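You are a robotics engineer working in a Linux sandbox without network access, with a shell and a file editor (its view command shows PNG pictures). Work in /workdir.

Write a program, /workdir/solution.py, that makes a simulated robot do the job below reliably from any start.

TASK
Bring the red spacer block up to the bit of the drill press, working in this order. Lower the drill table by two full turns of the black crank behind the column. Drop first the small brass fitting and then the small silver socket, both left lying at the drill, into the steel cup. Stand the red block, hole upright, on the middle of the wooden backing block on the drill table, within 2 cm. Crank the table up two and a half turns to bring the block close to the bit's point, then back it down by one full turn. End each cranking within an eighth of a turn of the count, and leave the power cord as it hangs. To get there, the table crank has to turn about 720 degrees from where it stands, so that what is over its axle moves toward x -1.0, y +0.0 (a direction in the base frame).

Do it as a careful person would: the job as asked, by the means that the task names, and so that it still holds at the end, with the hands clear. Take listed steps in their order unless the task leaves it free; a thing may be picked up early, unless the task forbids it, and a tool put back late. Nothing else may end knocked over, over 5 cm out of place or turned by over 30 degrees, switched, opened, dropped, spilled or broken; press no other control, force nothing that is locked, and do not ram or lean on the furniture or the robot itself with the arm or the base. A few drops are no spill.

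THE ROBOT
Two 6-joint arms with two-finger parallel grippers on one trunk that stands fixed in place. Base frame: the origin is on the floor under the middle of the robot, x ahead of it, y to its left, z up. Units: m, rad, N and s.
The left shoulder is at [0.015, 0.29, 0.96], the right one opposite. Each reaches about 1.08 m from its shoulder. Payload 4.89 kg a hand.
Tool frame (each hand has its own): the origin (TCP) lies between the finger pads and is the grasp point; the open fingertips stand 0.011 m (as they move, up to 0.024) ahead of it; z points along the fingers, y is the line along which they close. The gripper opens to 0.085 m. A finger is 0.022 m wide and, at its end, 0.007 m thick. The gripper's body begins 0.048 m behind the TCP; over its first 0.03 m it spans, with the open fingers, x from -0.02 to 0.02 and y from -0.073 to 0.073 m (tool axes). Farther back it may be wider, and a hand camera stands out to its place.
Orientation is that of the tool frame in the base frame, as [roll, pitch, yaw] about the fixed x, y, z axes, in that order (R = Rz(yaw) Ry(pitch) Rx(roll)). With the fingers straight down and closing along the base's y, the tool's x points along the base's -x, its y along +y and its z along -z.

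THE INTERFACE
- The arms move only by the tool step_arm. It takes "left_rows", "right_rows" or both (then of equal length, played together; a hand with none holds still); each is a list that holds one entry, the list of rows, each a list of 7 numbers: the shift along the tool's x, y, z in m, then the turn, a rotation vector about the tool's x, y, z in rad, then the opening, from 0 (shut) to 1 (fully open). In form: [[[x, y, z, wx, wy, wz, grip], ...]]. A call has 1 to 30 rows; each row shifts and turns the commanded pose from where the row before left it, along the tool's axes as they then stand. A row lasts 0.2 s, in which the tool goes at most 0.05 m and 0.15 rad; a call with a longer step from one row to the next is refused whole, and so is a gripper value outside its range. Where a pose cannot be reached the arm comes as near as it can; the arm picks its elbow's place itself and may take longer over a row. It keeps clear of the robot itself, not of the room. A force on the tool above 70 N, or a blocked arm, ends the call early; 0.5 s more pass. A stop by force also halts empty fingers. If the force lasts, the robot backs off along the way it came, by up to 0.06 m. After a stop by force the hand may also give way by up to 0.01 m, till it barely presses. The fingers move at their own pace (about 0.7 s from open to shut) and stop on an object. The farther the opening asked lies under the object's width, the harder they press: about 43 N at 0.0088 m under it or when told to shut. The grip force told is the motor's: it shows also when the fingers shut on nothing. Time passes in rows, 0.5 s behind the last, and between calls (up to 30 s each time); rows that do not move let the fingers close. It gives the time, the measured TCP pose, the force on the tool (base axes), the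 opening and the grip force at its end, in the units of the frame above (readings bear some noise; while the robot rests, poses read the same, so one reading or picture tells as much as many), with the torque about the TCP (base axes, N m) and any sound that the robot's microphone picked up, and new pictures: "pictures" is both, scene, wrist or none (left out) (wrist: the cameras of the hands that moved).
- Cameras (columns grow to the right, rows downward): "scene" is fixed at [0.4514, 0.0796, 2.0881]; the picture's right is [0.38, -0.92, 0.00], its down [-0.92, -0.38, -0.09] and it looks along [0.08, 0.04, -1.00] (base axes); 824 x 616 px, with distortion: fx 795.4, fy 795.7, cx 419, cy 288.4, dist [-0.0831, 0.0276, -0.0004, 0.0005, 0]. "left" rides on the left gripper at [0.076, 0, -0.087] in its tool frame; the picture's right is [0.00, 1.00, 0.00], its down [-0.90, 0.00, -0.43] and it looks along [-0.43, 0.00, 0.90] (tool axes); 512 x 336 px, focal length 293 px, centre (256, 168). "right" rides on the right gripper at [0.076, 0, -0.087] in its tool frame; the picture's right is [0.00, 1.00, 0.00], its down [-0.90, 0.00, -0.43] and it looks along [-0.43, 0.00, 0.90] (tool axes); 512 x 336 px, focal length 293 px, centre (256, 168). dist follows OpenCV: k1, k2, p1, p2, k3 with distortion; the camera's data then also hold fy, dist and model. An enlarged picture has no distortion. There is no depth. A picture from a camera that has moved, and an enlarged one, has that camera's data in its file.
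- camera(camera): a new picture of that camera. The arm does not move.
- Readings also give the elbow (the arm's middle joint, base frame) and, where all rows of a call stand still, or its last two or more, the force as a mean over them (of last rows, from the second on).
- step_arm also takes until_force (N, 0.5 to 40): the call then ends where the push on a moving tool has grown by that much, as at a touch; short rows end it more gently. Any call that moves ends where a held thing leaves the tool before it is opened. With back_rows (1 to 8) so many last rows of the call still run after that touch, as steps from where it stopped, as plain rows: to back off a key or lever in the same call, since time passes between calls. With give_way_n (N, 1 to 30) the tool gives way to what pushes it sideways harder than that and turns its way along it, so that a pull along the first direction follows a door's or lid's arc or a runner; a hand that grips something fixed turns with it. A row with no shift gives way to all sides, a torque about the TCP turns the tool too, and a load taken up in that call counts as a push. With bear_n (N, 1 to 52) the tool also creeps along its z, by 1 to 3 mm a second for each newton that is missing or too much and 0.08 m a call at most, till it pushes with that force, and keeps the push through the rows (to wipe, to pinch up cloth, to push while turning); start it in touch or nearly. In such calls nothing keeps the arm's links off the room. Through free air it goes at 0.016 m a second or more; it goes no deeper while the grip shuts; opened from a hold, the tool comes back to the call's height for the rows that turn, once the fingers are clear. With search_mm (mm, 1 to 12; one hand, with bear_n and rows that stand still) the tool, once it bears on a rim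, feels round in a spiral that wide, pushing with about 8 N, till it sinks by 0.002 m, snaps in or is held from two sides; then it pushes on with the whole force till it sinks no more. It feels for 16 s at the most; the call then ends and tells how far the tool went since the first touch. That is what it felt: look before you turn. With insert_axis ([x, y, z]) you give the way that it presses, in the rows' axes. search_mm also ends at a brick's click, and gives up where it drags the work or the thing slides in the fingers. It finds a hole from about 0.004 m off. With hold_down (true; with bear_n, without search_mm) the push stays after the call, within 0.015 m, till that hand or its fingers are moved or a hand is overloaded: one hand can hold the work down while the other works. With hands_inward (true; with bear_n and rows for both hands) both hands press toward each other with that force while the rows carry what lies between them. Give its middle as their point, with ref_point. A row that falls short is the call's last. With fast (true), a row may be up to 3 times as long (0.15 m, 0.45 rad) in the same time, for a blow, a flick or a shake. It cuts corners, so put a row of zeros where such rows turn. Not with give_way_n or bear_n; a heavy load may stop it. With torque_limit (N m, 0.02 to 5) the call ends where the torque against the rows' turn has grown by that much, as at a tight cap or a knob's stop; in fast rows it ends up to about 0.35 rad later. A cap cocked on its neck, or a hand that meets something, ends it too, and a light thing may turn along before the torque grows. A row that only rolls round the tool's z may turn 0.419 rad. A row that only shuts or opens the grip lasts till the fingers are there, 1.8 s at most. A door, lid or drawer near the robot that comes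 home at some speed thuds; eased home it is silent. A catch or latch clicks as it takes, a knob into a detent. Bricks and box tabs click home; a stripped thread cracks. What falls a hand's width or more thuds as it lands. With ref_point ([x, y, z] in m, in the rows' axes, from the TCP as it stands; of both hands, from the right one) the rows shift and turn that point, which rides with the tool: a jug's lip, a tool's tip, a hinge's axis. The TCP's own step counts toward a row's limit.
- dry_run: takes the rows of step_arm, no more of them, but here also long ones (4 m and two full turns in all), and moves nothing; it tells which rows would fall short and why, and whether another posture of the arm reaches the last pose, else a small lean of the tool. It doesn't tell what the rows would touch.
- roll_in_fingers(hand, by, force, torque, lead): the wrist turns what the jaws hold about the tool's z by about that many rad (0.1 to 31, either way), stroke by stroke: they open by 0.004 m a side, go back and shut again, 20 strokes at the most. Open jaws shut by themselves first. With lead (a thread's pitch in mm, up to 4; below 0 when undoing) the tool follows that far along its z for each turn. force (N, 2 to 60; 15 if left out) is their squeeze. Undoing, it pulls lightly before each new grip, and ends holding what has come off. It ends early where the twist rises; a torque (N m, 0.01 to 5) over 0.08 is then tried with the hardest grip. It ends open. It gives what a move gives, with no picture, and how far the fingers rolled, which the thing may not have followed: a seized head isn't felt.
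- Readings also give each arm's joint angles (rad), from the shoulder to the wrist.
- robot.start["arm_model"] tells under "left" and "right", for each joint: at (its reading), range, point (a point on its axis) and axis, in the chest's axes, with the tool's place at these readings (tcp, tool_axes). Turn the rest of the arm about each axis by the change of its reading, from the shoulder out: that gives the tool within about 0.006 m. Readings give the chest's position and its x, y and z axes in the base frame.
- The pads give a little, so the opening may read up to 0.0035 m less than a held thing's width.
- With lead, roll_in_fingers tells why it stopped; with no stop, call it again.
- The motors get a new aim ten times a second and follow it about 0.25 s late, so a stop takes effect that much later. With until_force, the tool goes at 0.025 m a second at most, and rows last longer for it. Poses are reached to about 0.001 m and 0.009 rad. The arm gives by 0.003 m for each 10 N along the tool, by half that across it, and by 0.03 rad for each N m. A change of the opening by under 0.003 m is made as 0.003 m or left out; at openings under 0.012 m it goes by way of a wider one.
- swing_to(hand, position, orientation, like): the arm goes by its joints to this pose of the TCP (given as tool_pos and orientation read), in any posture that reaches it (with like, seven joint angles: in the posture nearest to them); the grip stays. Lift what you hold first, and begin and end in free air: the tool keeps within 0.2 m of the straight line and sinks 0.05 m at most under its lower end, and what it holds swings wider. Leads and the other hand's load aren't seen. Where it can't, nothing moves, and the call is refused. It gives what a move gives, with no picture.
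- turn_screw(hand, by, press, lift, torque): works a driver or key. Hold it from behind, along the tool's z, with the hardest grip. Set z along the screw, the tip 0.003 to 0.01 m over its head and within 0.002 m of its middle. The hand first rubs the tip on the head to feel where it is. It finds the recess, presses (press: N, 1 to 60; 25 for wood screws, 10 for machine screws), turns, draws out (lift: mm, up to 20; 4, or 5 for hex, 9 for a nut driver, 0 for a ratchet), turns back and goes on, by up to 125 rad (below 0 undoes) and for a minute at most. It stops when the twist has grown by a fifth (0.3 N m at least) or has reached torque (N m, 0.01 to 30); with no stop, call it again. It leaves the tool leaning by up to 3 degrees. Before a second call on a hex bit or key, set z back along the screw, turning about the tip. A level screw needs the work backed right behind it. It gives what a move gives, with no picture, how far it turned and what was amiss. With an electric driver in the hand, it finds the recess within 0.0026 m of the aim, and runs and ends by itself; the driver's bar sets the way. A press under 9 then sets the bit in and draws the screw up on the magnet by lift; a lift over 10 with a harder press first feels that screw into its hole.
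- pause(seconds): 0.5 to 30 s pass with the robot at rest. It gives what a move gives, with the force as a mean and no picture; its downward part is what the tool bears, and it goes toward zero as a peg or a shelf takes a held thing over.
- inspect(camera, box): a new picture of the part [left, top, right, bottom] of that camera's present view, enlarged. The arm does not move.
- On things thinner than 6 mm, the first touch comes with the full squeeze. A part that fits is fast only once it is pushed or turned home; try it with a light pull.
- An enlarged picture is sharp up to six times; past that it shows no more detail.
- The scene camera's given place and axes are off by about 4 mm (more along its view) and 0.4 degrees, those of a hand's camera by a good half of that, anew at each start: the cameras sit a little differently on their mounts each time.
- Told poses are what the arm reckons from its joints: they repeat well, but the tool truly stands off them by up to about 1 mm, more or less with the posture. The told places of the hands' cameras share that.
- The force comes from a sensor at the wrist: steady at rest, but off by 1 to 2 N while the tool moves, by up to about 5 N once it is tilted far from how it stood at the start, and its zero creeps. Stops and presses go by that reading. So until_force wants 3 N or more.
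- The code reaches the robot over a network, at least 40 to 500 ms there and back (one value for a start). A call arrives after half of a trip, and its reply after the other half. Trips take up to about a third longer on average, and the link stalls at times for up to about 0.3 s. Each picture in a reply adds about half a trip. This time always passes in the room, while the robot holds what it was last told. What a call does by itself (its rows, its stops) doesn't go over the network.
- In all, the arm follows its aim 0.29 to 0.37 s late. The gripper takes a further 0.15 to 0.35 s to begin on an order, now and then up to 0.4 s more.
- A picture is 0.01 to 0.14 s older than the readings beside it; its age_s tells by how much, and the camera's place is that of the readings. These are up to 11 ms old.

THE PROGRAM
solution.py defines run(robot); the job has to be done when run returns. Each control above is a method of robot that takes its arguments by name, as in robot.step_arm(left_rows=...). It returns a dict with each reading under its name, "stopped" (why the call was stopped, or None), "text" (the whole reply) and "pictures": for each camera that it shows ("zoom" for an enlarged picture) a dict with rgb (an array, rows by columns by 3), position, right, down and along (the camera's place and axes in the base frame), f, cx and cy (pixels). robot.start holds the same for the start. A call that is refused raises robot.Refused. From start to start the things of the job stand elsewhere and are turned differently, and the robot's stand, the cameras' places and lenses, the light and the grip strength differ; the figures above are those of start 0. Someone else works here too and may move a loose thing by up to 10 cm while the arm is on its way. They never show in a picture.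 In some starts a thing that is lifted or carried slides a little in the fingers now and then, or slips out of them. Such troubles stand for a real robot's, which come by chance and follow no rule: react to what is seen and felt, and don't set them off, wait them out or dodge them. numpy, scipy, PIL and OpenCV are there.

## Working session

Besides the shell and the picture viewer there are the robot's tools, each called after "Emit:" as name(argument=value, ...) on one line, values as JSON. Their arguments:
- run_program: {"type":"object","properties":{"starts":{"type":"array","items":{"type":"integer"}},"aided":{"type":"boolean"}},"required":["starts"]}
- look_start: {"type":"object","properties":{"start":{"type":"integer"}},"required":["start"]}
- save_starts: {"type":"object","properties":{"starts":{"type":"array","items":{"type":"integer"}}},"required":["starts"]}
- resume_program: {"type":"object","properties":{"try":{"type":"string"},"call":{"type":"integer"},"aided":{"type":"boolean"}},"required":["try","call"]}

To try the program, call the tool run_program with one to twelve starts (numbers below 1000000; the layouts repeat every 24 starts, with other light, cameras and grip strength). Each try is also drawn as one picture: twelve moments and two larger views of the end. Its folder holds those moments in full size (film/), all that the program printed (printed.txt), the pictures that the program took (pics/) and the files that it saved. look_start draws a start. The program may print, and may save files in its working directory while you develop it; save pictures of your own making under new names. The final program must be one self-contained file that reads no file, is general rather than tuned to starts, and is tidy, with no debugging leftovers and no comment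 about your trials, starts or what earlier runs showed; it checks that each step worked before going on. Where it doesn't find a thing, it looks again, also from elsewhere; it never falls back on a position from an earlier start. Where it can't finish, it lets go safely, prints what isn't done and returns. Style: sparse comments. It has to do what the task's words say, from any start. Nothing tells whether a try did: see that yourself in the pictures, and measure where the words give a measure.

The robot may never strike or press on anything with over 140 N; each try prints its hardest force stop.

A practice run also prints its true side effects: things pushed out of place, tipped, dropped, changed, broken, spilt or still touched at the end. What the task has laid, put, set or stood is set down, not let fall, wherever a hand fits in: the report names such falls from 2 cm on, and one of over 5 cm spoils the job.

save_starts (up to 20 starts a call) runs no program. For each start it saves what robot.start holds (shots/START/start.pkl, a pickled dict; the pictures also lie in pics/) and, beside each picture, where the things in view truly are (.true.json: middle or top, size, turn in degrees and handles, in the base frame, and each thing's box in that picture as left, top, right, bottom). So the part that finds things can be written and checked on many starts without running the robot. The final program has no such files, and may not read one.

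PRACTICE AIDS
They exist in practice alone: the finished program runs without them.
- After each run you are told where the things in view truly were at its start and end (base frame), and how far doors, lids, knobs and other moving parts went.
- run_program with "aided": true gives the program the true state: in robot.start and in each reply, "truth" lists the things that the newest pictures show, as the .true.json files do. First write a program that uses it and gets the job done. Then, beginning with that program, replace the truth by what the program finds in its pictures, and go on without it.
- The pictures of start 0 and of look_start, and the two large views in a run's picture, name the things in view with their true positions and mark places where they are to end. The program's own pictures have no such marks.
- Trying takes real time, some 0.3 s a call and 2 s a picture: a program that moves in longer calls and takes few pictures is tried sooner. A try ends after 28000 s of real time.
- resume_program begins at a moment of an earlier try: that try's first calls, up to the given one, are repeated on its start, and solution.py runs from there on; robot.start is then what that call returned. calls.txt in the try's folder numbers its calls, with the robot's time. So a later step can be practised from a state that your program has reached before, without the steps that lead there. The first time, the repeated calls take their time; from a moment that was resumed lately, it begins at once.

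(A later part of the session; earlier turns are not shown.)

```bash
cd /workdir; ls; ls dev; wc -l src/*.py; cat src/70_job.py
```

```text
dev
pics
runs
shots
solution.py
src
start0
_all.py
aided.py
build.sh
calls.py
ck.py
ck2.py
ck3.py
core0.py
crank1.py
ed.py
f1.py
f2.py
f3.py
f4.py
f5.py
f6.py
f7.py
f8.py
fake.py
inject.py
inject2.py
inject3.py
kin.py
lean.py
lib.py
m0.png
m1.png
mc.py
mc2.py
mc3.py
mc4.py
mc4_a.txt
mc4_b.txt
mc4_c.txt
mont.py
moves.py
o1.txt
o2.txt
selfie.py
show.py
survey.py
t1.py
t10.py
t11.py
t1b.py
t2.py
t3.py
t4.py
t5.py
t6.py
t7.py
t8.py
t9.py
tab.py
tm.py
trace.py
ul.py
util.py
v.png
v1.py
v10.py
v11.py
v12.py
v13.py
v14.py
v15.py
v16.py
v17.py
v18.py
v19.py
v2.png
v2.py
v20.py
v21.py
v22.py
v23.py
v24.py
v25.py
v26.py
v27.py
v28.py
v3.py
v4.py
v4b.py
v5.py
v6.py
v7.py
v8.py
v9.py
vl.py
wire.py
x.py
  339 src/10_geometry.py
  139 src/20_planning.py
  184 src/30_motion.py
  301 src/40_grasps.py
   46 src/45_crank.py
   24 src/46_views.py
  222 src/50_pictures.py
  254 src/55_things.py
  127 src/60_eyes.py
  253 src/70_job.py
 1889 total


class Job:
    """Each step gives True once it sees its work done, and is called again till then."""

    ATTEMPTS = 10
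    ORDER = ('fitting', 'socket', 'block')

    def __init__(self, robot):
        self.mover = Mover(robot)
        self.eyes = Eyes(self.mover)
        self.on_table = {'cup', *self.ORDER}
        self.cup_home = np.inf
        self.maybe_in_cup = set()
        self.block_in_doubt, self.turns_over = False, 0
        self.surveyed = False
        self.first_angle = None

    @property
    def site(self):
        return self.mover.site

    def look(self, *needed):
        if not self.surveyed:
            self.eyes.survey(self.on_table)
            self.surveyed = True
        for name in needed:
            if name not in self.site.things:
                raise Failure(f'the {name} is not in sight')

    def get_bearings(self):
        self.eyes.find_drill()
        self.look()
        if not self.eyes.calibration.fits():
            raise Blocked('the pictures disagree about the backing block')
        return True

    def stroke(self, strokes, pitch, goal):
        """Swing the open hand round the handle, grip and turn it, and let go."""
        mover, site, arm = self.mover, self.site, strokes.hand.arm
        step = (goal - site.crank) / np.ceil(abs(goal - site.crank) / (strokes.high - strokes.low) - 0.05)
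        mover.glide(arm, *strokes.poses(site.crank, pitch), pace=0.018, then=Strokes.SHUT)
        if abs(arm.width - 2 * HANDLE_RADIUS) > 0.004:
            raise Blocked('the crank handle is not in the hand')
        turns, before = np.linspace(0, step, int(abs(step) / 0.115) + 2)[1:], site.crank
        try:
            mover.glide(arm, *strokes.poses(before + turns, pitch + turns), pace=0.018, held=True)
        finally:
            # The arm gives under load, so the handle is let go where it is felt to be.
            site.crank = strokes.felt_angle()
        mover.glide(arm, *strokes.poses(site.crank, pitch + site.crank - before), held=True, then=Strokes.LOOSE)
        if (site.crank - before) / step < 0.3:
            raise Blocked('the crank does not follow')

    def crank_to(self, turns):
        """To so many turns from where the crank first stood; below 0 is lower."""
        mover, site = self.mover, self.site
        goal = (self.first_angle or 0.0) + turns * TURN
        if abs(goal - site.crank) < rad(20):
            return True
        self.surveyed = False
        strokes, sense = plan_strokes(mover, site.crank, goal), np.sign(goal - site.crank)
        arm, pitch = strokes.hand.arm, strokes.high if sense < 0 else strokes.low
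        mover.reach(replace(strokes.hand, width=FULL_OPEN), *strokes.poses(site.crank, pitch, CRANK_STAND_OFF))
        self.eyes.find_crank(arm)
        if self.first_angle is None:
            self.first_angle = site.crank
            goal += site.crank
        mover.reach(strokes.hand, *strokes.poses(site.crank, pitch, CRANK_STAND_OFF))
        try:
            mover.glide(arm, *strokes.poses(site.crank, pitch), until_force=15)
            while sense * (goal - site.crank) > rad(10):
                self.stroke(strokes, pitch, goal)
        finally:
            mover.grip(arm, Strokes.LOOSE)
            state = mover.state(arm)
            mover.slide(arm, [state, shifted(state, -CRANK_STAND_OFF * poses_of(state)[1][0, :, 2])])
            mover.grip(arm, FULL_OPEN)
        self.eyes.find_crank(arm)
        self.eyes.check_level()
        return False

    def move(self, name, pick, carry):
        """Grip a thing and call `carry`, which lets it go elsewhere. If that is cut short, it is put back."""
        mover, arm = self.mover, pick.hand.arm
        self.surveyed = False
        mover.reach(pick.hand, *poses_of(pick.entry))
        self.eyes.confirm(arm, self.on_table)
        shut = HELD_WIDTHS[name][0][0] - 0.008
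        try:
            mover.slide(arm, [pick.entry, pick.state], until_force=8)
            width = mover.grip(arm, shut)
            if not any(least < width < most for least, most in HELD_WIDTHS[name]):
                raise Blocked(f'the {name} is not in the hand')
        except Blocked:
            mover.grip(arm, pick.hand.width)
            mover.glide(arm, *poses_of(pick.entry))
            raise
        mover.trail = []
        try:
            carry(arm)
        except Blocked:
            self.block_in_doubt |= name == 'block'
            if arm.opening == shut and arm.width > shut + 0.004:
                self.put_back(arm, pick)
            elif arm.opening == shut:
                self.note_slip(name, arm)
            mover.back_out(arm, (name,), STAND_OFF)
            raise

    def put_back(self, arm, pick):
        mover = self.mover
        with suppress(Blocked):
            mover.retrace(arm)
        mover.set_down(arm, pick.state[2] - 0.005 - (WOOD_TOP - TABLE_TOP))
        mover.grip(arm, max(pick.hand.width, arm.width + 0.008))

    def note_slip(self, name, arm):
        things, xy = self.site.things, self.mover.state(arm)[:2]
        if length(xy - things[name].xy) > 0.03:
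            things[name] = replace(things[name], xy=xy, foot=foot_at(xy))
        if name != 'cup' and length(xy - things['cup'].xy) < 0.06:
            self.maybe_in_cup.add(name)

    def shift_cup(self, goal, pick, path):
        mover = self.mover

        def carry(arm):
            mover.glide(arm, *path, pace=0.006, until_force=12)
            mover.set_down(arm, path[0][-1, 2] - 0.008)
            mover.grip(arm, FULL_OPEN)
            self.site.things['cup'].xy = goal
            mover.back_out(arm, ('cup',), STAND_OFF + 0.02)

        self.move('cup', pick, carry)

    def plan(self, name):
        """The plan for moving a thing; None if the cup was in the way of it or a later one and was set aside."""
        self.look('cup', name)
        things = self.site.things
        if length(things['cup'].xy - self.cup_home) > 0.05:
            self.cup_home = things['cup'].xy
        names = [each for each in self.ORDER[self.ORDER.index(name):] if each in things]
        plans = plan_in_turn(self.mover, names)
        shift = plan_room(self.mover, names, len(plans), self.cup_home) if len(plans) < len(names) else None
        if shift:
            self.shift_cup(*shift)
            return None
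        if not plans:
            raise Blocked(f'no way to move the {name}')
        return plans[0]

    def drop_in_cup(self, name):
        self.look('cup')
        if name in self.maybe_in_cup and name not in self.site.things:
            if name in self.on_table:
                print(f'The {name} slipped at the cup and is nowhere on the table; it is taken to be in the cup.')
                self.on_table.remove(name)
            return True
        mover, plan = self.mover, self.plan(name)
        if plan is None:
            return False
        pick, route, state = plan

        def carry(arm):
            mover.slide(arm, [pick.state, *route])
            self.eyes.confirm(arm, ['cup'])
            mover.slide(arm, [route[-1], state], until_force=8)
            mover.grip(arm, max(pick.span, arm.width) + 0.008)
            self.on_table.discard(name)
            self.maybe_in_cup.add(name)
            del self.site.things[name]
            mover.slide(arm, [state, route[-1]])

        self.move(name, pick, carry)
        return False

    def block_miss(self):
        """How far the block is from the middle; inf unless it stands hole upright."""
        self.look('block')
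        block = self.site.things['block']
        return np.inf if block.tipped else length(block.xy)

    def check_top(self, block):
        """A block that slipped may have landed upside down; gives the plan for its first quarter turn, or None."""
        if not self.eyes.top_face:
            self.eyes.learn_top(block)
        elif self.block_in_doubt and self.turns_over < 2 and self.eyes.is_overturned(block):
            return plan_turn_over(self.mover)
        return None

    def stand_block(self):
        mover, miss, block = self.mover, self.block_miss(), self.site.things['block']
        turn_over = None if block.tipped else self.check_top(block)
        if miss < 0.017 and not turn_over:
            return True
        plan, rest = turn_over or (self.plan('block'), ON_MIDDLE)
        if plan is None:
            return False
        pick, route, state = plan

        def carry(arm):
            mover.slide(arm, [pick.state, *route])
            if not mover.set_down(arm, state[2] - 0.01):
                raise Blocked('the block met nothing to stand on')
            mover.grip(arm, pick.hand.width)
            middle = state[:3] + poses_of(state)[1][0] @ loaded(pick, 'block')[1]
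            self.site.things['block'] = replace(rest, xy=middle[:2], yaw=state[3] + np.pi)
            mover.back_out(arm, ('block',), STAND_OFF)

        self.move('block', pick, carry)
        if turn_over:
            self.turns_over += 1
            self.surveyed = True      # a survey can't tell which way the top now faces
        return False

    def check_end(self):
        if self.block_miss() > 0.02:
            raise Failure('the block is no longer on the middle')
        return True

    def repeat(self, step, *arguments):
        trouble = 'it did not hold'
        for _ in range(self.ATTEMPTS):
            try:
                if step(*arguments):
                    return
            except Blocked as stop:
                trouble, self.surveyed = str(stop), False
        raise Failure(trouble)

    def run(self):
        steps = [('find the drill', self.get_bearings),
                 ('lower the table by two turns', self.crank_to, -2),
                 ('drop the brass fitting into the cup', self.drop_in_cup, 'fitting'),
                 ('drop the socket into the cup', self.drop_in_cup, 'socket'),
                 ('stand the red block on the middle', self.stand_block),
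                 ('raise the table by two and a half turns', self.crank_to, 0.5),
                 ('lower the table by one turn', self.crank_to, -0.5),
                 ('check the block at the end', self.check_end)]
        try:
            while steps:
                self.repeat(*steps[0][1:])
                steps.pop(0)
        except (Failure, self.mover.robot.Refused) as error:
            print(f'Stopped: {error}. Not done:', '; '.join(step[0] for step in steps))
        for arm in self.mover.arms if self.site else []:
            with suppress(Blocked):
                self.mover.park(arm)


def run(robot):
    Job(robot).run()
```

```bash
cd /workdir; cat src/60_eyes.py; cat src/55_things.py; cat dev/inject3.py; cat dev/trace.py
```

```text
class Eyes:
    """Keeps the site up to date from pictures."""

    SPOTS = [(70, 48, 0.28), (20, 48, 0.28), (-25, 48, 0.28), (-50, 60, 0.28), (45, 60, 0.28), (100, 60, 0.28),
             (85, 38, 0.34), (35, 38, 0.34), (-10, 38, 0.34)]      # heading, elevation, distance
    CLOSE_SPOTS = [(20, 55, 0.2), (60, 55, 0.2), (-20, 55, 0.2)]

    def __init__(self, mover):
        self.mover = mover
        self.site = self.calibration = None
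        self.doubted = {}
        self.top_face = []

    def find_drill(self):
        """In the overhead picture; when asked again, in a new one with the arms drawn back."""
        mover, reply = self.mover, self.mover.robot.start
        if mover.site is None:
            mover.site = Site((3.5, 0.0), 0.0)      # out of the way while its place is unknown
        else:
            for arm in mover.arms:
                mover.park(arm)
            reply = mover.robot.camera(camera='scene')
        quality, xy, yaw = find_wood(View(reply['pictures']['scene'], 'scene', 0.0))
        if quality < (0.5 if reply is mover.robot.start else 0.4):
            raise Blocked('the drill table is not in sight')
        mover.site = self.site = Site(xy, yaw)
        self.calibration = Calibration(self.site)

    def shoot(self, arm):
        view = View(self.mover.robot.camera(camera=arm.name)['pictures'][arm.name], arm.name, self.site.level, arm)
        self.calibration.settle(view)
        return view

    def views(self, target, spots):
        """Pictures of a point from one spot after another."""
        taken = []
        for heading, elevation, distance in spots:
            margin = 0.025 if self.calibration.views else 0.045
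            found = find_view(self.mover, target, rad(heading), rad(elevation), distance, margin, taken[-2:])
            if found is None:
                continue
            hand, state, sight = found
            try:
                self.mover.reach(hand, *poses_of(state))
            except Blocked:
                continue
            taken.append(sight)
            yield self.shoot(hand.arm)

    def table_views(self):
        return self.views(UP * (WOOD_TOP + self.site.level + 0.01), self.SPOTS)

    def survey(self, wanted):
        """Look from more and more sides till the wanted things are found and no picture speaks against them."""
        views, best = [], (-np.inf, {})
        for view in self.table_views():
            if len(self.calibration.views) < 7:
                self.calibration.add(view)
            views.append(view)
            if len(views) < 3:
                continue
            for kept in views:
                self.calibration.settle(kept)
            things = find_things(views, wanted)
            against = [k for k, kept in enumerate(views) if any(is_gone(kept, things, name) for name in things)]
            rank = -len(wanted - set(things)) - 0.5 * bool(against)
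            if rank >= best[0]:
                best = rank, things
            if rank == 0:
                break
            if against:
                views = views[against[0] + 1:]
        self.site.things = {'wood': self.site.things['wood'], **best[1]}

    def confirm(self, arm, names):
        """Raises Blocked if the hand's camera shows that one of the things has left its place."""
        view, things = self.shoot(arm), self.site.things
        for name in set(names) & set(things):
            # A doubt that a new survey didn't bear out isn't raised twice.
            if length(things[name].xy - self.doubted.get(name, np.inf)) > 0.005 and is_gone(view, things, name):
                self.doubted[name] = things[name].xy
                raise Blocked(f'the {name} has been moved')

    def block_faces(self, block):
        """The block's upper face in one close view after another."""
        for view in self.views(block.centre(self.site.level), self.CLOSE_SPOTS):
            uv = view.project(block.vertices(view.level, 0.006)).clip(0, view.rgb.shape[1::-1]).astype(int)
            reply = self.mover.robot.inspect(camera=view.camera, box=np.r_[uv.min(0), uv.max(0)].tolist())
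            zoom = View(reply['pictures']['zoom'], view.camera, view.level)
            self.calibration.settle(zoom)
            yield paint_chips(zoom, block)

    def learn_top(self, block):
        self.top_face = list(itertools.islice(self.block_faces(block), 2))

    def is_overturned(self, block):
        seen = False
        for face in self.block_faces(block):
            if max(likeness(face, top) for top in self.top_face) > 0.65:
                return False
            seen = True
        return seen

    def find_crank(self, arm):
        """From where the hand is, else from farther back."""
        site = self.site
        angle = find_handle(self.shoot(arm), site, 60)
        others = self.views(AXLE + (0, -0.025, site.level), [(0, 20, 0.3), (-20, 0, 0.3), (-20, 40, 0.3)])
        while angle is None:
            view = next(others, None)
            if view is None:
                raise Failure('the crank handle is not in sight')
            angle = find_handle(view, site, 180)
        if abs(angle - site.crank) > rad(8):
            site.crank = angle

    def check_level(self):
        """The table's height shows whether the whole turns were counted right."""
        for view in self.table_views():
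            for turns in (0, -1, 1):
                view.level = self.site.level + LEAD * turns
                if view.mark_wood(3) > 0.55:
                    self.site.crank += TURN * turns
                    return
        raise Failure("the table's height doesn't fit the crank's turns")


def post_vertices(xy, radius, bottom, top):
    return np.concatenate([radius * ring(12) + (*xy, z) for z in (bottom, top)])


def machine_mask(view):
    """Where the fingers, the bit and the chuck show."""
    posts = [view.hull_mask(post_vertices(*post), 3) for post in Site.POSTS[:2]]
    return view.fingers | posts[0] | posts[1]


def glitter(view, covered):
    """Evidence of faceted metal on the backing block or the table, from -1 to 1; 0 where it can't be told."""
    low, high = wood_box(view.level)
    box, table = corners(low, high), corners((*TABLE_LOW, low[2]), (*TABLE_HIGH, low[2]))
    covered = covered | view.hull_mask(post_vertices(COLUMN, 0.064, low[2] - 0.01, low[2]), 3) & ~view.hull_mask(box)
    wood = view.hull_mask(box) & ~covered
    known = wood | view.hull_mask(table, -3) & ~covered
    lines = [box] + [corners((*a, low[2]), (*b, low[2])) for a, b in SLOTS]
    smooth = view.wood_top() | ~np.any([view.hull_mask(body, 4) for body in lines], 0)

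    colour = blur(np.dstack([view.log[..., 1], 1.5 * (view.log[..., 1] - view.log[..., 2])]), 0.7)
    down, right = np.gradient(colour, axis=(0, 1))
    slope = np.hypot(length(down), length(right))
    limit = np.full(slope.shape, np.inf, np.float32)
    for face in (wood, known & ~wood):
        limit[face] = max(0.035, 4 * np.median(slope[face])) if face.any() else 0
    gap = disc(int(np.clip(0.005 * view.f / length(view.eye - UP * high[2]), 4, 9)))

    # The machine's own edges run along x or y, so near them only a change along both counts.
    offsets = np.dstack(np.meshgrid(*map(np.arange, slope.shape[::-1]))) - view.middle
    changes = []
    for axis in view.axes[:2]:
        way = view.f * axis[:2] - offsets * axis[2]
        change = length(right * way[..., :1] + down * way[..., 1:]) / (length(way) + 1e-9)
        changes.append(cv2.morphologyEx((change / limit).astype(np.float32), cv2.MORPH_CLOSE, gap))
    busy = cv2.morphologyEx(np.where(smooth, slope / limit, np.minimum(*changes)), cv2.MORPH_CLOSE, gap)
    return np.where(known, np.clip(2.5 * (busy - 1), -1, 1), 0).astype(np.float32)


def redness(view, covered):
    """Evidence of the red block, from -1 to 1."""
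    red = np.clip((view.log[..., 0] - view.log[..., 1:].max(-1) - 0.45) / 0.2, -1, 1)
    red = cv2.morphologyEx(red, cv2.MORPH_CLOSE, disc(3))
    wood = view.hull_mask(corners(*wood_box(view.level)))
    return np.maximum(red, np.select([covered, wood], [0, -0.4], -1)).astype(np.float32)


class Evidence:
    """How well a thing's outline covers what speaks for it in several views."""

    def __init__(self, views, fields, margin):
        self.views, self.margin = views, margin
        self.fields = [blur(field, 1.0) for field in fields]
        self.sums = [np.cumsum(np.pad(field, (1, 2)), 1) for field in self.fields]

    def cover(self, thing):
        """The evidence within the outline and the outline's area, summed over the views (m^2)."""
        total, shares = np.zeros(2), (np.arange(32) + 0.5) / 32
        for view, sums in zip(self.views, self.sums):
            hull = cv2.convexHull(view.project(thing.vertices(view.level, self.margin)).astype(np.float32))[:, 0]
            u, v = np.roll(hull, -hull[:, 1].argmin(), 0)[np.r_[:len(hull), 0]].T
            k, height = v.argmax(), np.ptp(v)
            rows = v[0] + height * shares
            ends = np.sort([np.interp(rows, v[:k + 1], u[:k + 1]), np.interp(rows, v[k:][::-1], u[k:][::-1])], 0)
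            values = sample(sums, np.clip(np.dstack([ends + 0.5, [rows + 1] * 2]), 0, np.array(sums.shape[::-1]) - 2))
            scale = view.depth(thing.centre(view.level)) / view.f
            total += np.diff([values, ends], axis=1).mean((1, 2)) * height * scale ** 2
        return total

    def seeds(self, height, count):
        """The likeliest places for something of that height."""
        xy, foot = table_grid(0.003)
        scores = sum(np.nan_to_num(sample(blur(field, 4), view.project(np.c_[xy, foot + view.level + height / 2])))
                     for view, field in zip(self.views, self.fields))
        for _ in range(count):
            k = scores.argmax()
            yield xy[k], foot[k]
            scores[length(xy - xy[k]) < 0.016] = -np.inf

    def fit(self, thing):
        """(quality, thing) after a local fit."""
        def moved(x):
            return replace(thing, xy=x[:2], yaw=x[2] / 0.015)

        start = np.r_[thing.xy, 0.015 * thing.yaw]
        best = optimize.minimize(lambda x: -self.cover(moved(x))[0], start, method='Nelder-Mead',
                                 options={'initial_simplex': start + 0.004 * np.eye(4, 3), 'xatol': 2e-4, 'fatol': 1})
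        return -best.fun, moved(best.x)

    def search(self, kind, tipped=False, count=5):
        """Fits at the likeliest places, the best first."""
        found = []
        for xy, foot in self.seeds(Thing(kind, None, tipped=tipped).size[2], count):
            turned = [Thing(kind, xy, yaw, foot, tipped) for yaw in np.arange(8) * np.pi / 8]
            found.append(self.fit(max(turned, key=lambda thing: self.cover(thing)[0])))
        return sorted(found, key=lambda fit: -fit[0])


def table_grid(spacing):
    """Places all over the table and the height of what a thing would stand on there."""
    xy = np.stack(np.meshgrid(*map(np.arange, TABLE_LOW, TABLE_HIGH, (spacing,) * 2)), -1).reshape(-1, 2)
    return xy, foot_at(xy)


class Edges:
    """Tells how clearly a picture has edges along given lines."""

    def __init__(self, view, softness):
        self.view = view
        down, right = np.gradient(view.log, axis=(0, 1))
        self.tensor = blur(np.stack([right * right, right * down, down * down], -1).mean(2), softness)
        self.floor = max(0.02, 2 * np.sqrt(np.median(self.tensor[..., 0] + self.tensor[..., 2])))
        self.tensor[view.fingers] = np.nan

    def along(self, points, directions):
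        """From -1 to 1 for each point; nan where it isn't seen."""
        xx, xy, yy = np.moveaxis(sample(self.tensor, self.view.project(points)), -1, 0)
        x, y = np.moveaxis(self.view.normals(points, directions), -1, 0)
        return ((xx - yy) * (x * x - y * y) + 4 * xy * x * y) / (xx + yy + self.floor ** 2)


def cup_edges(edges, xy, foot):
    """How well the rim and the flanks of a cup at each place show, for each point on them."""
    view, height = edges.view, SIZES['cup'][2]
    base = np.c_[xy, foot + view.level][:, None]
    out = ring(32)
    parts = [edges.along(base + height * UP + CUP_RIM * out, np.cross(UP, out))]
    toward = view.eye - base
    flare = (CUP_RIM - CUP_FOOT) / height
    turn = np.arccos(np.clip((CUP_FOOT + flare * toward[..., 2]) / length(toward[..., :2]), -1, 1))
    for side in (-1, 1):
        out = flat(np.arctan2(toward[..., 1], toward[..., 0]) + side * turn)
        rise = UP + flare * out
        parts.append(edges.along(base + CUP_FOOT * out + np.linspace(0.005, 0.065, 8)[:, None] * rise, rise))
    return np.concatenate(parts, 1)


def find_cup(views):
    """The cup by its rim and flanks, or None."""
    xy, foot = table_grid(0.003)
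    free = (foot == WOOD_TOP) | (np.abs(xy) > np.array(SIZES['wood'][:2]) / 2 + 0.028).any(1)
    k = sum(np.nansum(cup_edges(Edges(view, 2.0), xy[free], foot[free]), 1) for view in views).argmax()
    xy, foot = xy[free][k] + list(itertools.product(np.linspace(-0.005, 0.005, 21), repeat=2)), foot[free][k]
    marks = np.concatenate([cup_edges(Edges(view, 1.2), xy, np.full(len(xy), foot)) for view in views], 1)
    k = np.nansum(marks, 1).argmax()
    found = np.nansum(marks[k]) > 0.5 * max(np.isfinite(marks[k]).sum(), 40)
    return Thing('cup', xy[k], 0.0, foot) if found else None


def evidence_for(kind, views, things):
    """Evidence of the block or of a metal part, blind where larger things may hide it."""
    field, margin, larger = (redness, 0.0, ['cup']) if kind == 'block' else (glitter, 0.0015, ['cup', 'block'])
    fields = []
    for view in views:
        hidden = [view.hull_mask(things[name].vertices(view.level), 5) for name in larger if name in things]
        fields.append(field(view, np.any([machine_mask(view), *hidden], 0)))
    return Evidence(views, fields, margin)


def find_block(evidence):
    total, block = max((evidence.search('block', tipped, 2)[0] for tipped in (False, True)), key=lambda fit: fit[0])
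    return block if total > 0.2 * evidence.cover(block)[1] else None


def paint_chips(view, block):
    """The chips in the paint along each edge of the block's upper face."""
    block = evidence_for('block', [view], {}).fit(block)[1]
    along, out = np.meshgrid(np.linspace(-0.02, 0.02, 161), np.linspace(0.015, 0.023, 33))
    strip = np.dstack([out, along, np.full(out.shape, block.size[2] / 2)])
    grey = (view.log[..., 1] - view.log[..., 0]).astype(np.float32)
    places = strip @ turn_about(2, -block.yaw - np.arange(4) * TURN / 4)[:, None] + block.centre(view.level)
    strips = np.nan_to_num(sample(grey, view.project(places)))
    return ndimage.gaussian_filter(strips, (0, 1, 1.5)) - ndimage.gaussian_filter(strips, (0, 1, 10))


def likeness(first, second):
    """How well the chips of two faces match, up to 1, however the faces are turned."""
    return max(np.mean([cv2.matchTemplate(a, b[6:-10, 8:-8], cv2.TM_CCOEFF_NORMED).max()
                        for a, b in zip(first, np.roll(second, turn, 0))]) for turn in range(4))


def brassiness(views, thing):
    """From 0 for steel to 1 for brass, by how much redder than the wood the thing looks."""
    tints = []
    for view in views:
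        red = view.log[..., 0] - view.log[..., 1]
        inside = view.hull_mask(thing.vertices(view.level), -1) & ~view.fingers & (view.rgb.max(-1) < 240)
        tints += list(red[inside] - np.median(red[view.wood_top() & ~view.fingers]))
    return np.clip((np.median(tints) - 0.008) / 0.018, 0, 1) if tints else 0.5


def find_parts(evidence, wanted):
    """The fitting and the socket as they best explain the glitter together; either may be None."""
    choices = []
    for kind, brass in (('fitting', 1), ('socket', 0)):
        weight = 1.0 if kind in wanted else 0.55
        choices.append([(weight * total * (1 - abs(brassiness(evidence.views, thing) - brass) / 2), thing)
                        for total, thing in evidence.search(kind) if weight * total > 0.2 * evidence.cover(thing)[1]]
                       + [(0.0, None)])

    def explained(pair):
        (a, fitting), (b, socket) = pair
        if fitting is None or socket is None:
            return a + b
        offset = (socket.xy - fitting.xy) @ turn_about(2, fitting.yaw)[:2, :2]
        return a + b if np.hypot(max(abs(offset[0]) - 0.016, 0), offset[1]) > 0.014 else 0.0

    return [thing for _, thing in max(itertools.product(*choices), key=explained)]


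def find_things(views, wanted):
    """The loose things on the table by their names."""
    things = {}

    def keep(*found):
        things.update({thing.kind: thing for thing in found if thing})

    keep(find_cup(views))
    keep(find_block(evidence_for('block', views, things)))
    keep(*find_parts(evidence_for('socket', views, things), wanted))
    return things


def is_gone(view, things, name):
    """Whether the picture shows that a thing isn't where it was taken to be."""
    thing = things[name]
    if name == 'cup':
        wood, body = view.wood_top() & ~machine_mask(view), thing.vertices(view.level)
        inside, outside = view.yellow[wood & view.hull_mask(body, -3)], view.yellow[wood & ~view.hull_mask(body, 3)]
        return min(len(inside), len(outside)) > 300 and (inside > 0.8 * np.percentile(outside, 60)).mean() > 0.2
    evidence = evidence_for(name, [view], things)
    total, area = evidence.cover(thing)
    best, fitted = evidence.fit(thing)
    return total < -0.3 * area or (best - total > 0.4 * area and 0.008 < length(fitted.xy - thing.xy) < 0.03)


def find_handle(view, site, spread):
    """The crank's angle by the flanks and the end of its handle, or None; the expected angle is favoured."""
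    edges = Edges(view, 1.2)
    changes = rad(np.arange(-spread, spread + 1))
    slack = np.array(list(itertools.product(np.linspace(-0.003, 0.003, 7), repeat=2))) @ view.axes[:, :2].T
    along = np.array([0.0, 1, 0])
    end = ((site.handle(site.crank + changes) * (1, 0, 1) + HANDLE_END * along)[:, None] + slack)[..., None, :]
    out = np.roll(ring(12), 2, 1)
    parts = [edges.along(end + HANDLE_RADIUS * out, np.cross(along, out))]
    side = np.cross(along, view.eye - end)
    for sign in (-1, 1):
        flank = end + sign * HANDLE_RADIUS * side / length(side)[..., None]
        parts.append(edges.along(flank - np.linspace(0.005, 0.06, 10)[:, None] * along, along))
    scores = np.nan_to_num(np.concatenate(parts, -1)).mean(-1).max(1)
    best = (scores - np.minimum(0.6 * np.abs(changes), 0.15)).argmax()
    return site.crank + changes[best] if scores[best] > 0.42 else None


_check, _like = Job.check_top, likeness
FORCED = []


def likeness(a, b):
    x = _like(a, b)
    print('%.2f' % x, end=' ')
    return x


def check_top(self, block):
    plan = _check(self, block)
    if not FORCED:
        FORCED.append(1)
        self.block_in_doubt = True
        return plan_turn_over(self.mover)
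    print('turn' if plan else 'keep', end='; ')
    return plan


def job_run(self):
    self.repeat(self.get_bearings)
    self.repeat(self.crank_to, -2)
    self.repeat(self.drop_in_cup, 'fitting')
    self.repeat(self.drop_in_cup, 'socket')
    self.repeat(self.stand_block)
    print('last', self.eyes.is_overturned(self.site.things['block']))


Job.run, Job.check_top = job_run, check_top


import pickle, time, traceback
LOG, TEXT, EV = [], [], []
_shoot, _repeat, _stroke, _survey, _run = Eyes.shoot, Job.repeat, Job.stroke, Eyes.survey, run


class Spy:
    def __init__(self, robot):
        self.r = robot

    def __getattr__(self, k):
        f = getattr(self.r, k)
        if k not in ('step_arm', 'camera', 'dry_run', 'inspect', 'pause'):
            return f

        def call(**kw):
            reply = f(**kw)
            self.last = reply
            TEXT.append((k, kw, {a: b for a, b in reply.items() if a not in ('pictures', 'truth')}))
            return reply
        return call


def shoot(self, arm):
    view = _shoot(self, arm)
    label = traceback.extract_stack()[-3 if traceback.extract_stack()[-2].name == 'views' else -2].name
    LOG.append(dict(label=label, camera=arm.name, arm=arm.name, picture=dict(self.mover.robot.last['pictures'][arm.name]),
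                    crank=self.site.crank, pose=arm.pose, width=arm.width, call=len(TEXT),
                    site=(self.site.origin[:2], self.site.yaw, self.calibration.mounts.copy()),
                    things={k: (t.xy, t.yaw, t.foot, t.tipped) for k, t in self.site.things.items()}))
    return view


def repeat(self, step, *arguments):
    def spy(*a):
        try:
            return step(*a)
        except Blocked as e:
            print(f'#{len(TEXT)} {step.__name__}{list(a)}: {str(e)[:70]}')
            raise
    _repeat(self, spy, *arguments)
    if step.__name__ in ('stand_block', 'check_end'):
        print(step.__name__, 'miss %.0f' % (1000 * self.block_miss()), end='; ')


def stroke(self, strokes, pitch, goal):
    before = self.site.crank
    _stroke(self, strokes, pitch, goal)
    a = strokes.hand.arm.name
    EV.append([len(TEXT), np.degrees(before), np.degrees(self.site.crank)] + [length(TEXT[k][2][a + '_contact_force']) for k in (-3, -2, -1)])


def survey(self, wanted):
    n = len(LOG)
    _survey(self, wanted)
    if len(LOG) - n != 3 or set(self.site.things) - {'wood'} != wanted:
        print(f'#{len(TEXT)} survey {len(LOG) - n} views', sorted(set(self.site.things) - {'wood'} ^ wanted))


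Eyes.shoot, Job.repeat, Job.stroke, Eyes.survey = shoot, repeat, stroke, survey


def run(robot):
    try:
        _run(Spy(robot))
    except Exception:
        print(' | '.join(l.strip()[-40:] for l in traceback.format_exc().splitlines() if 'File' in l)[-200:], traceback.format_exc().splitlines()[-1][:200])
    if EV:
        print('strokes', len(EV), 'maxF', np.max(EV, 0)[3:].round(0))
    pickle.dump((TEXT, EV), open('text.pkl', 'wb'))
    pickle.dump(LOG, open('log.pkl', 'wb'))
```

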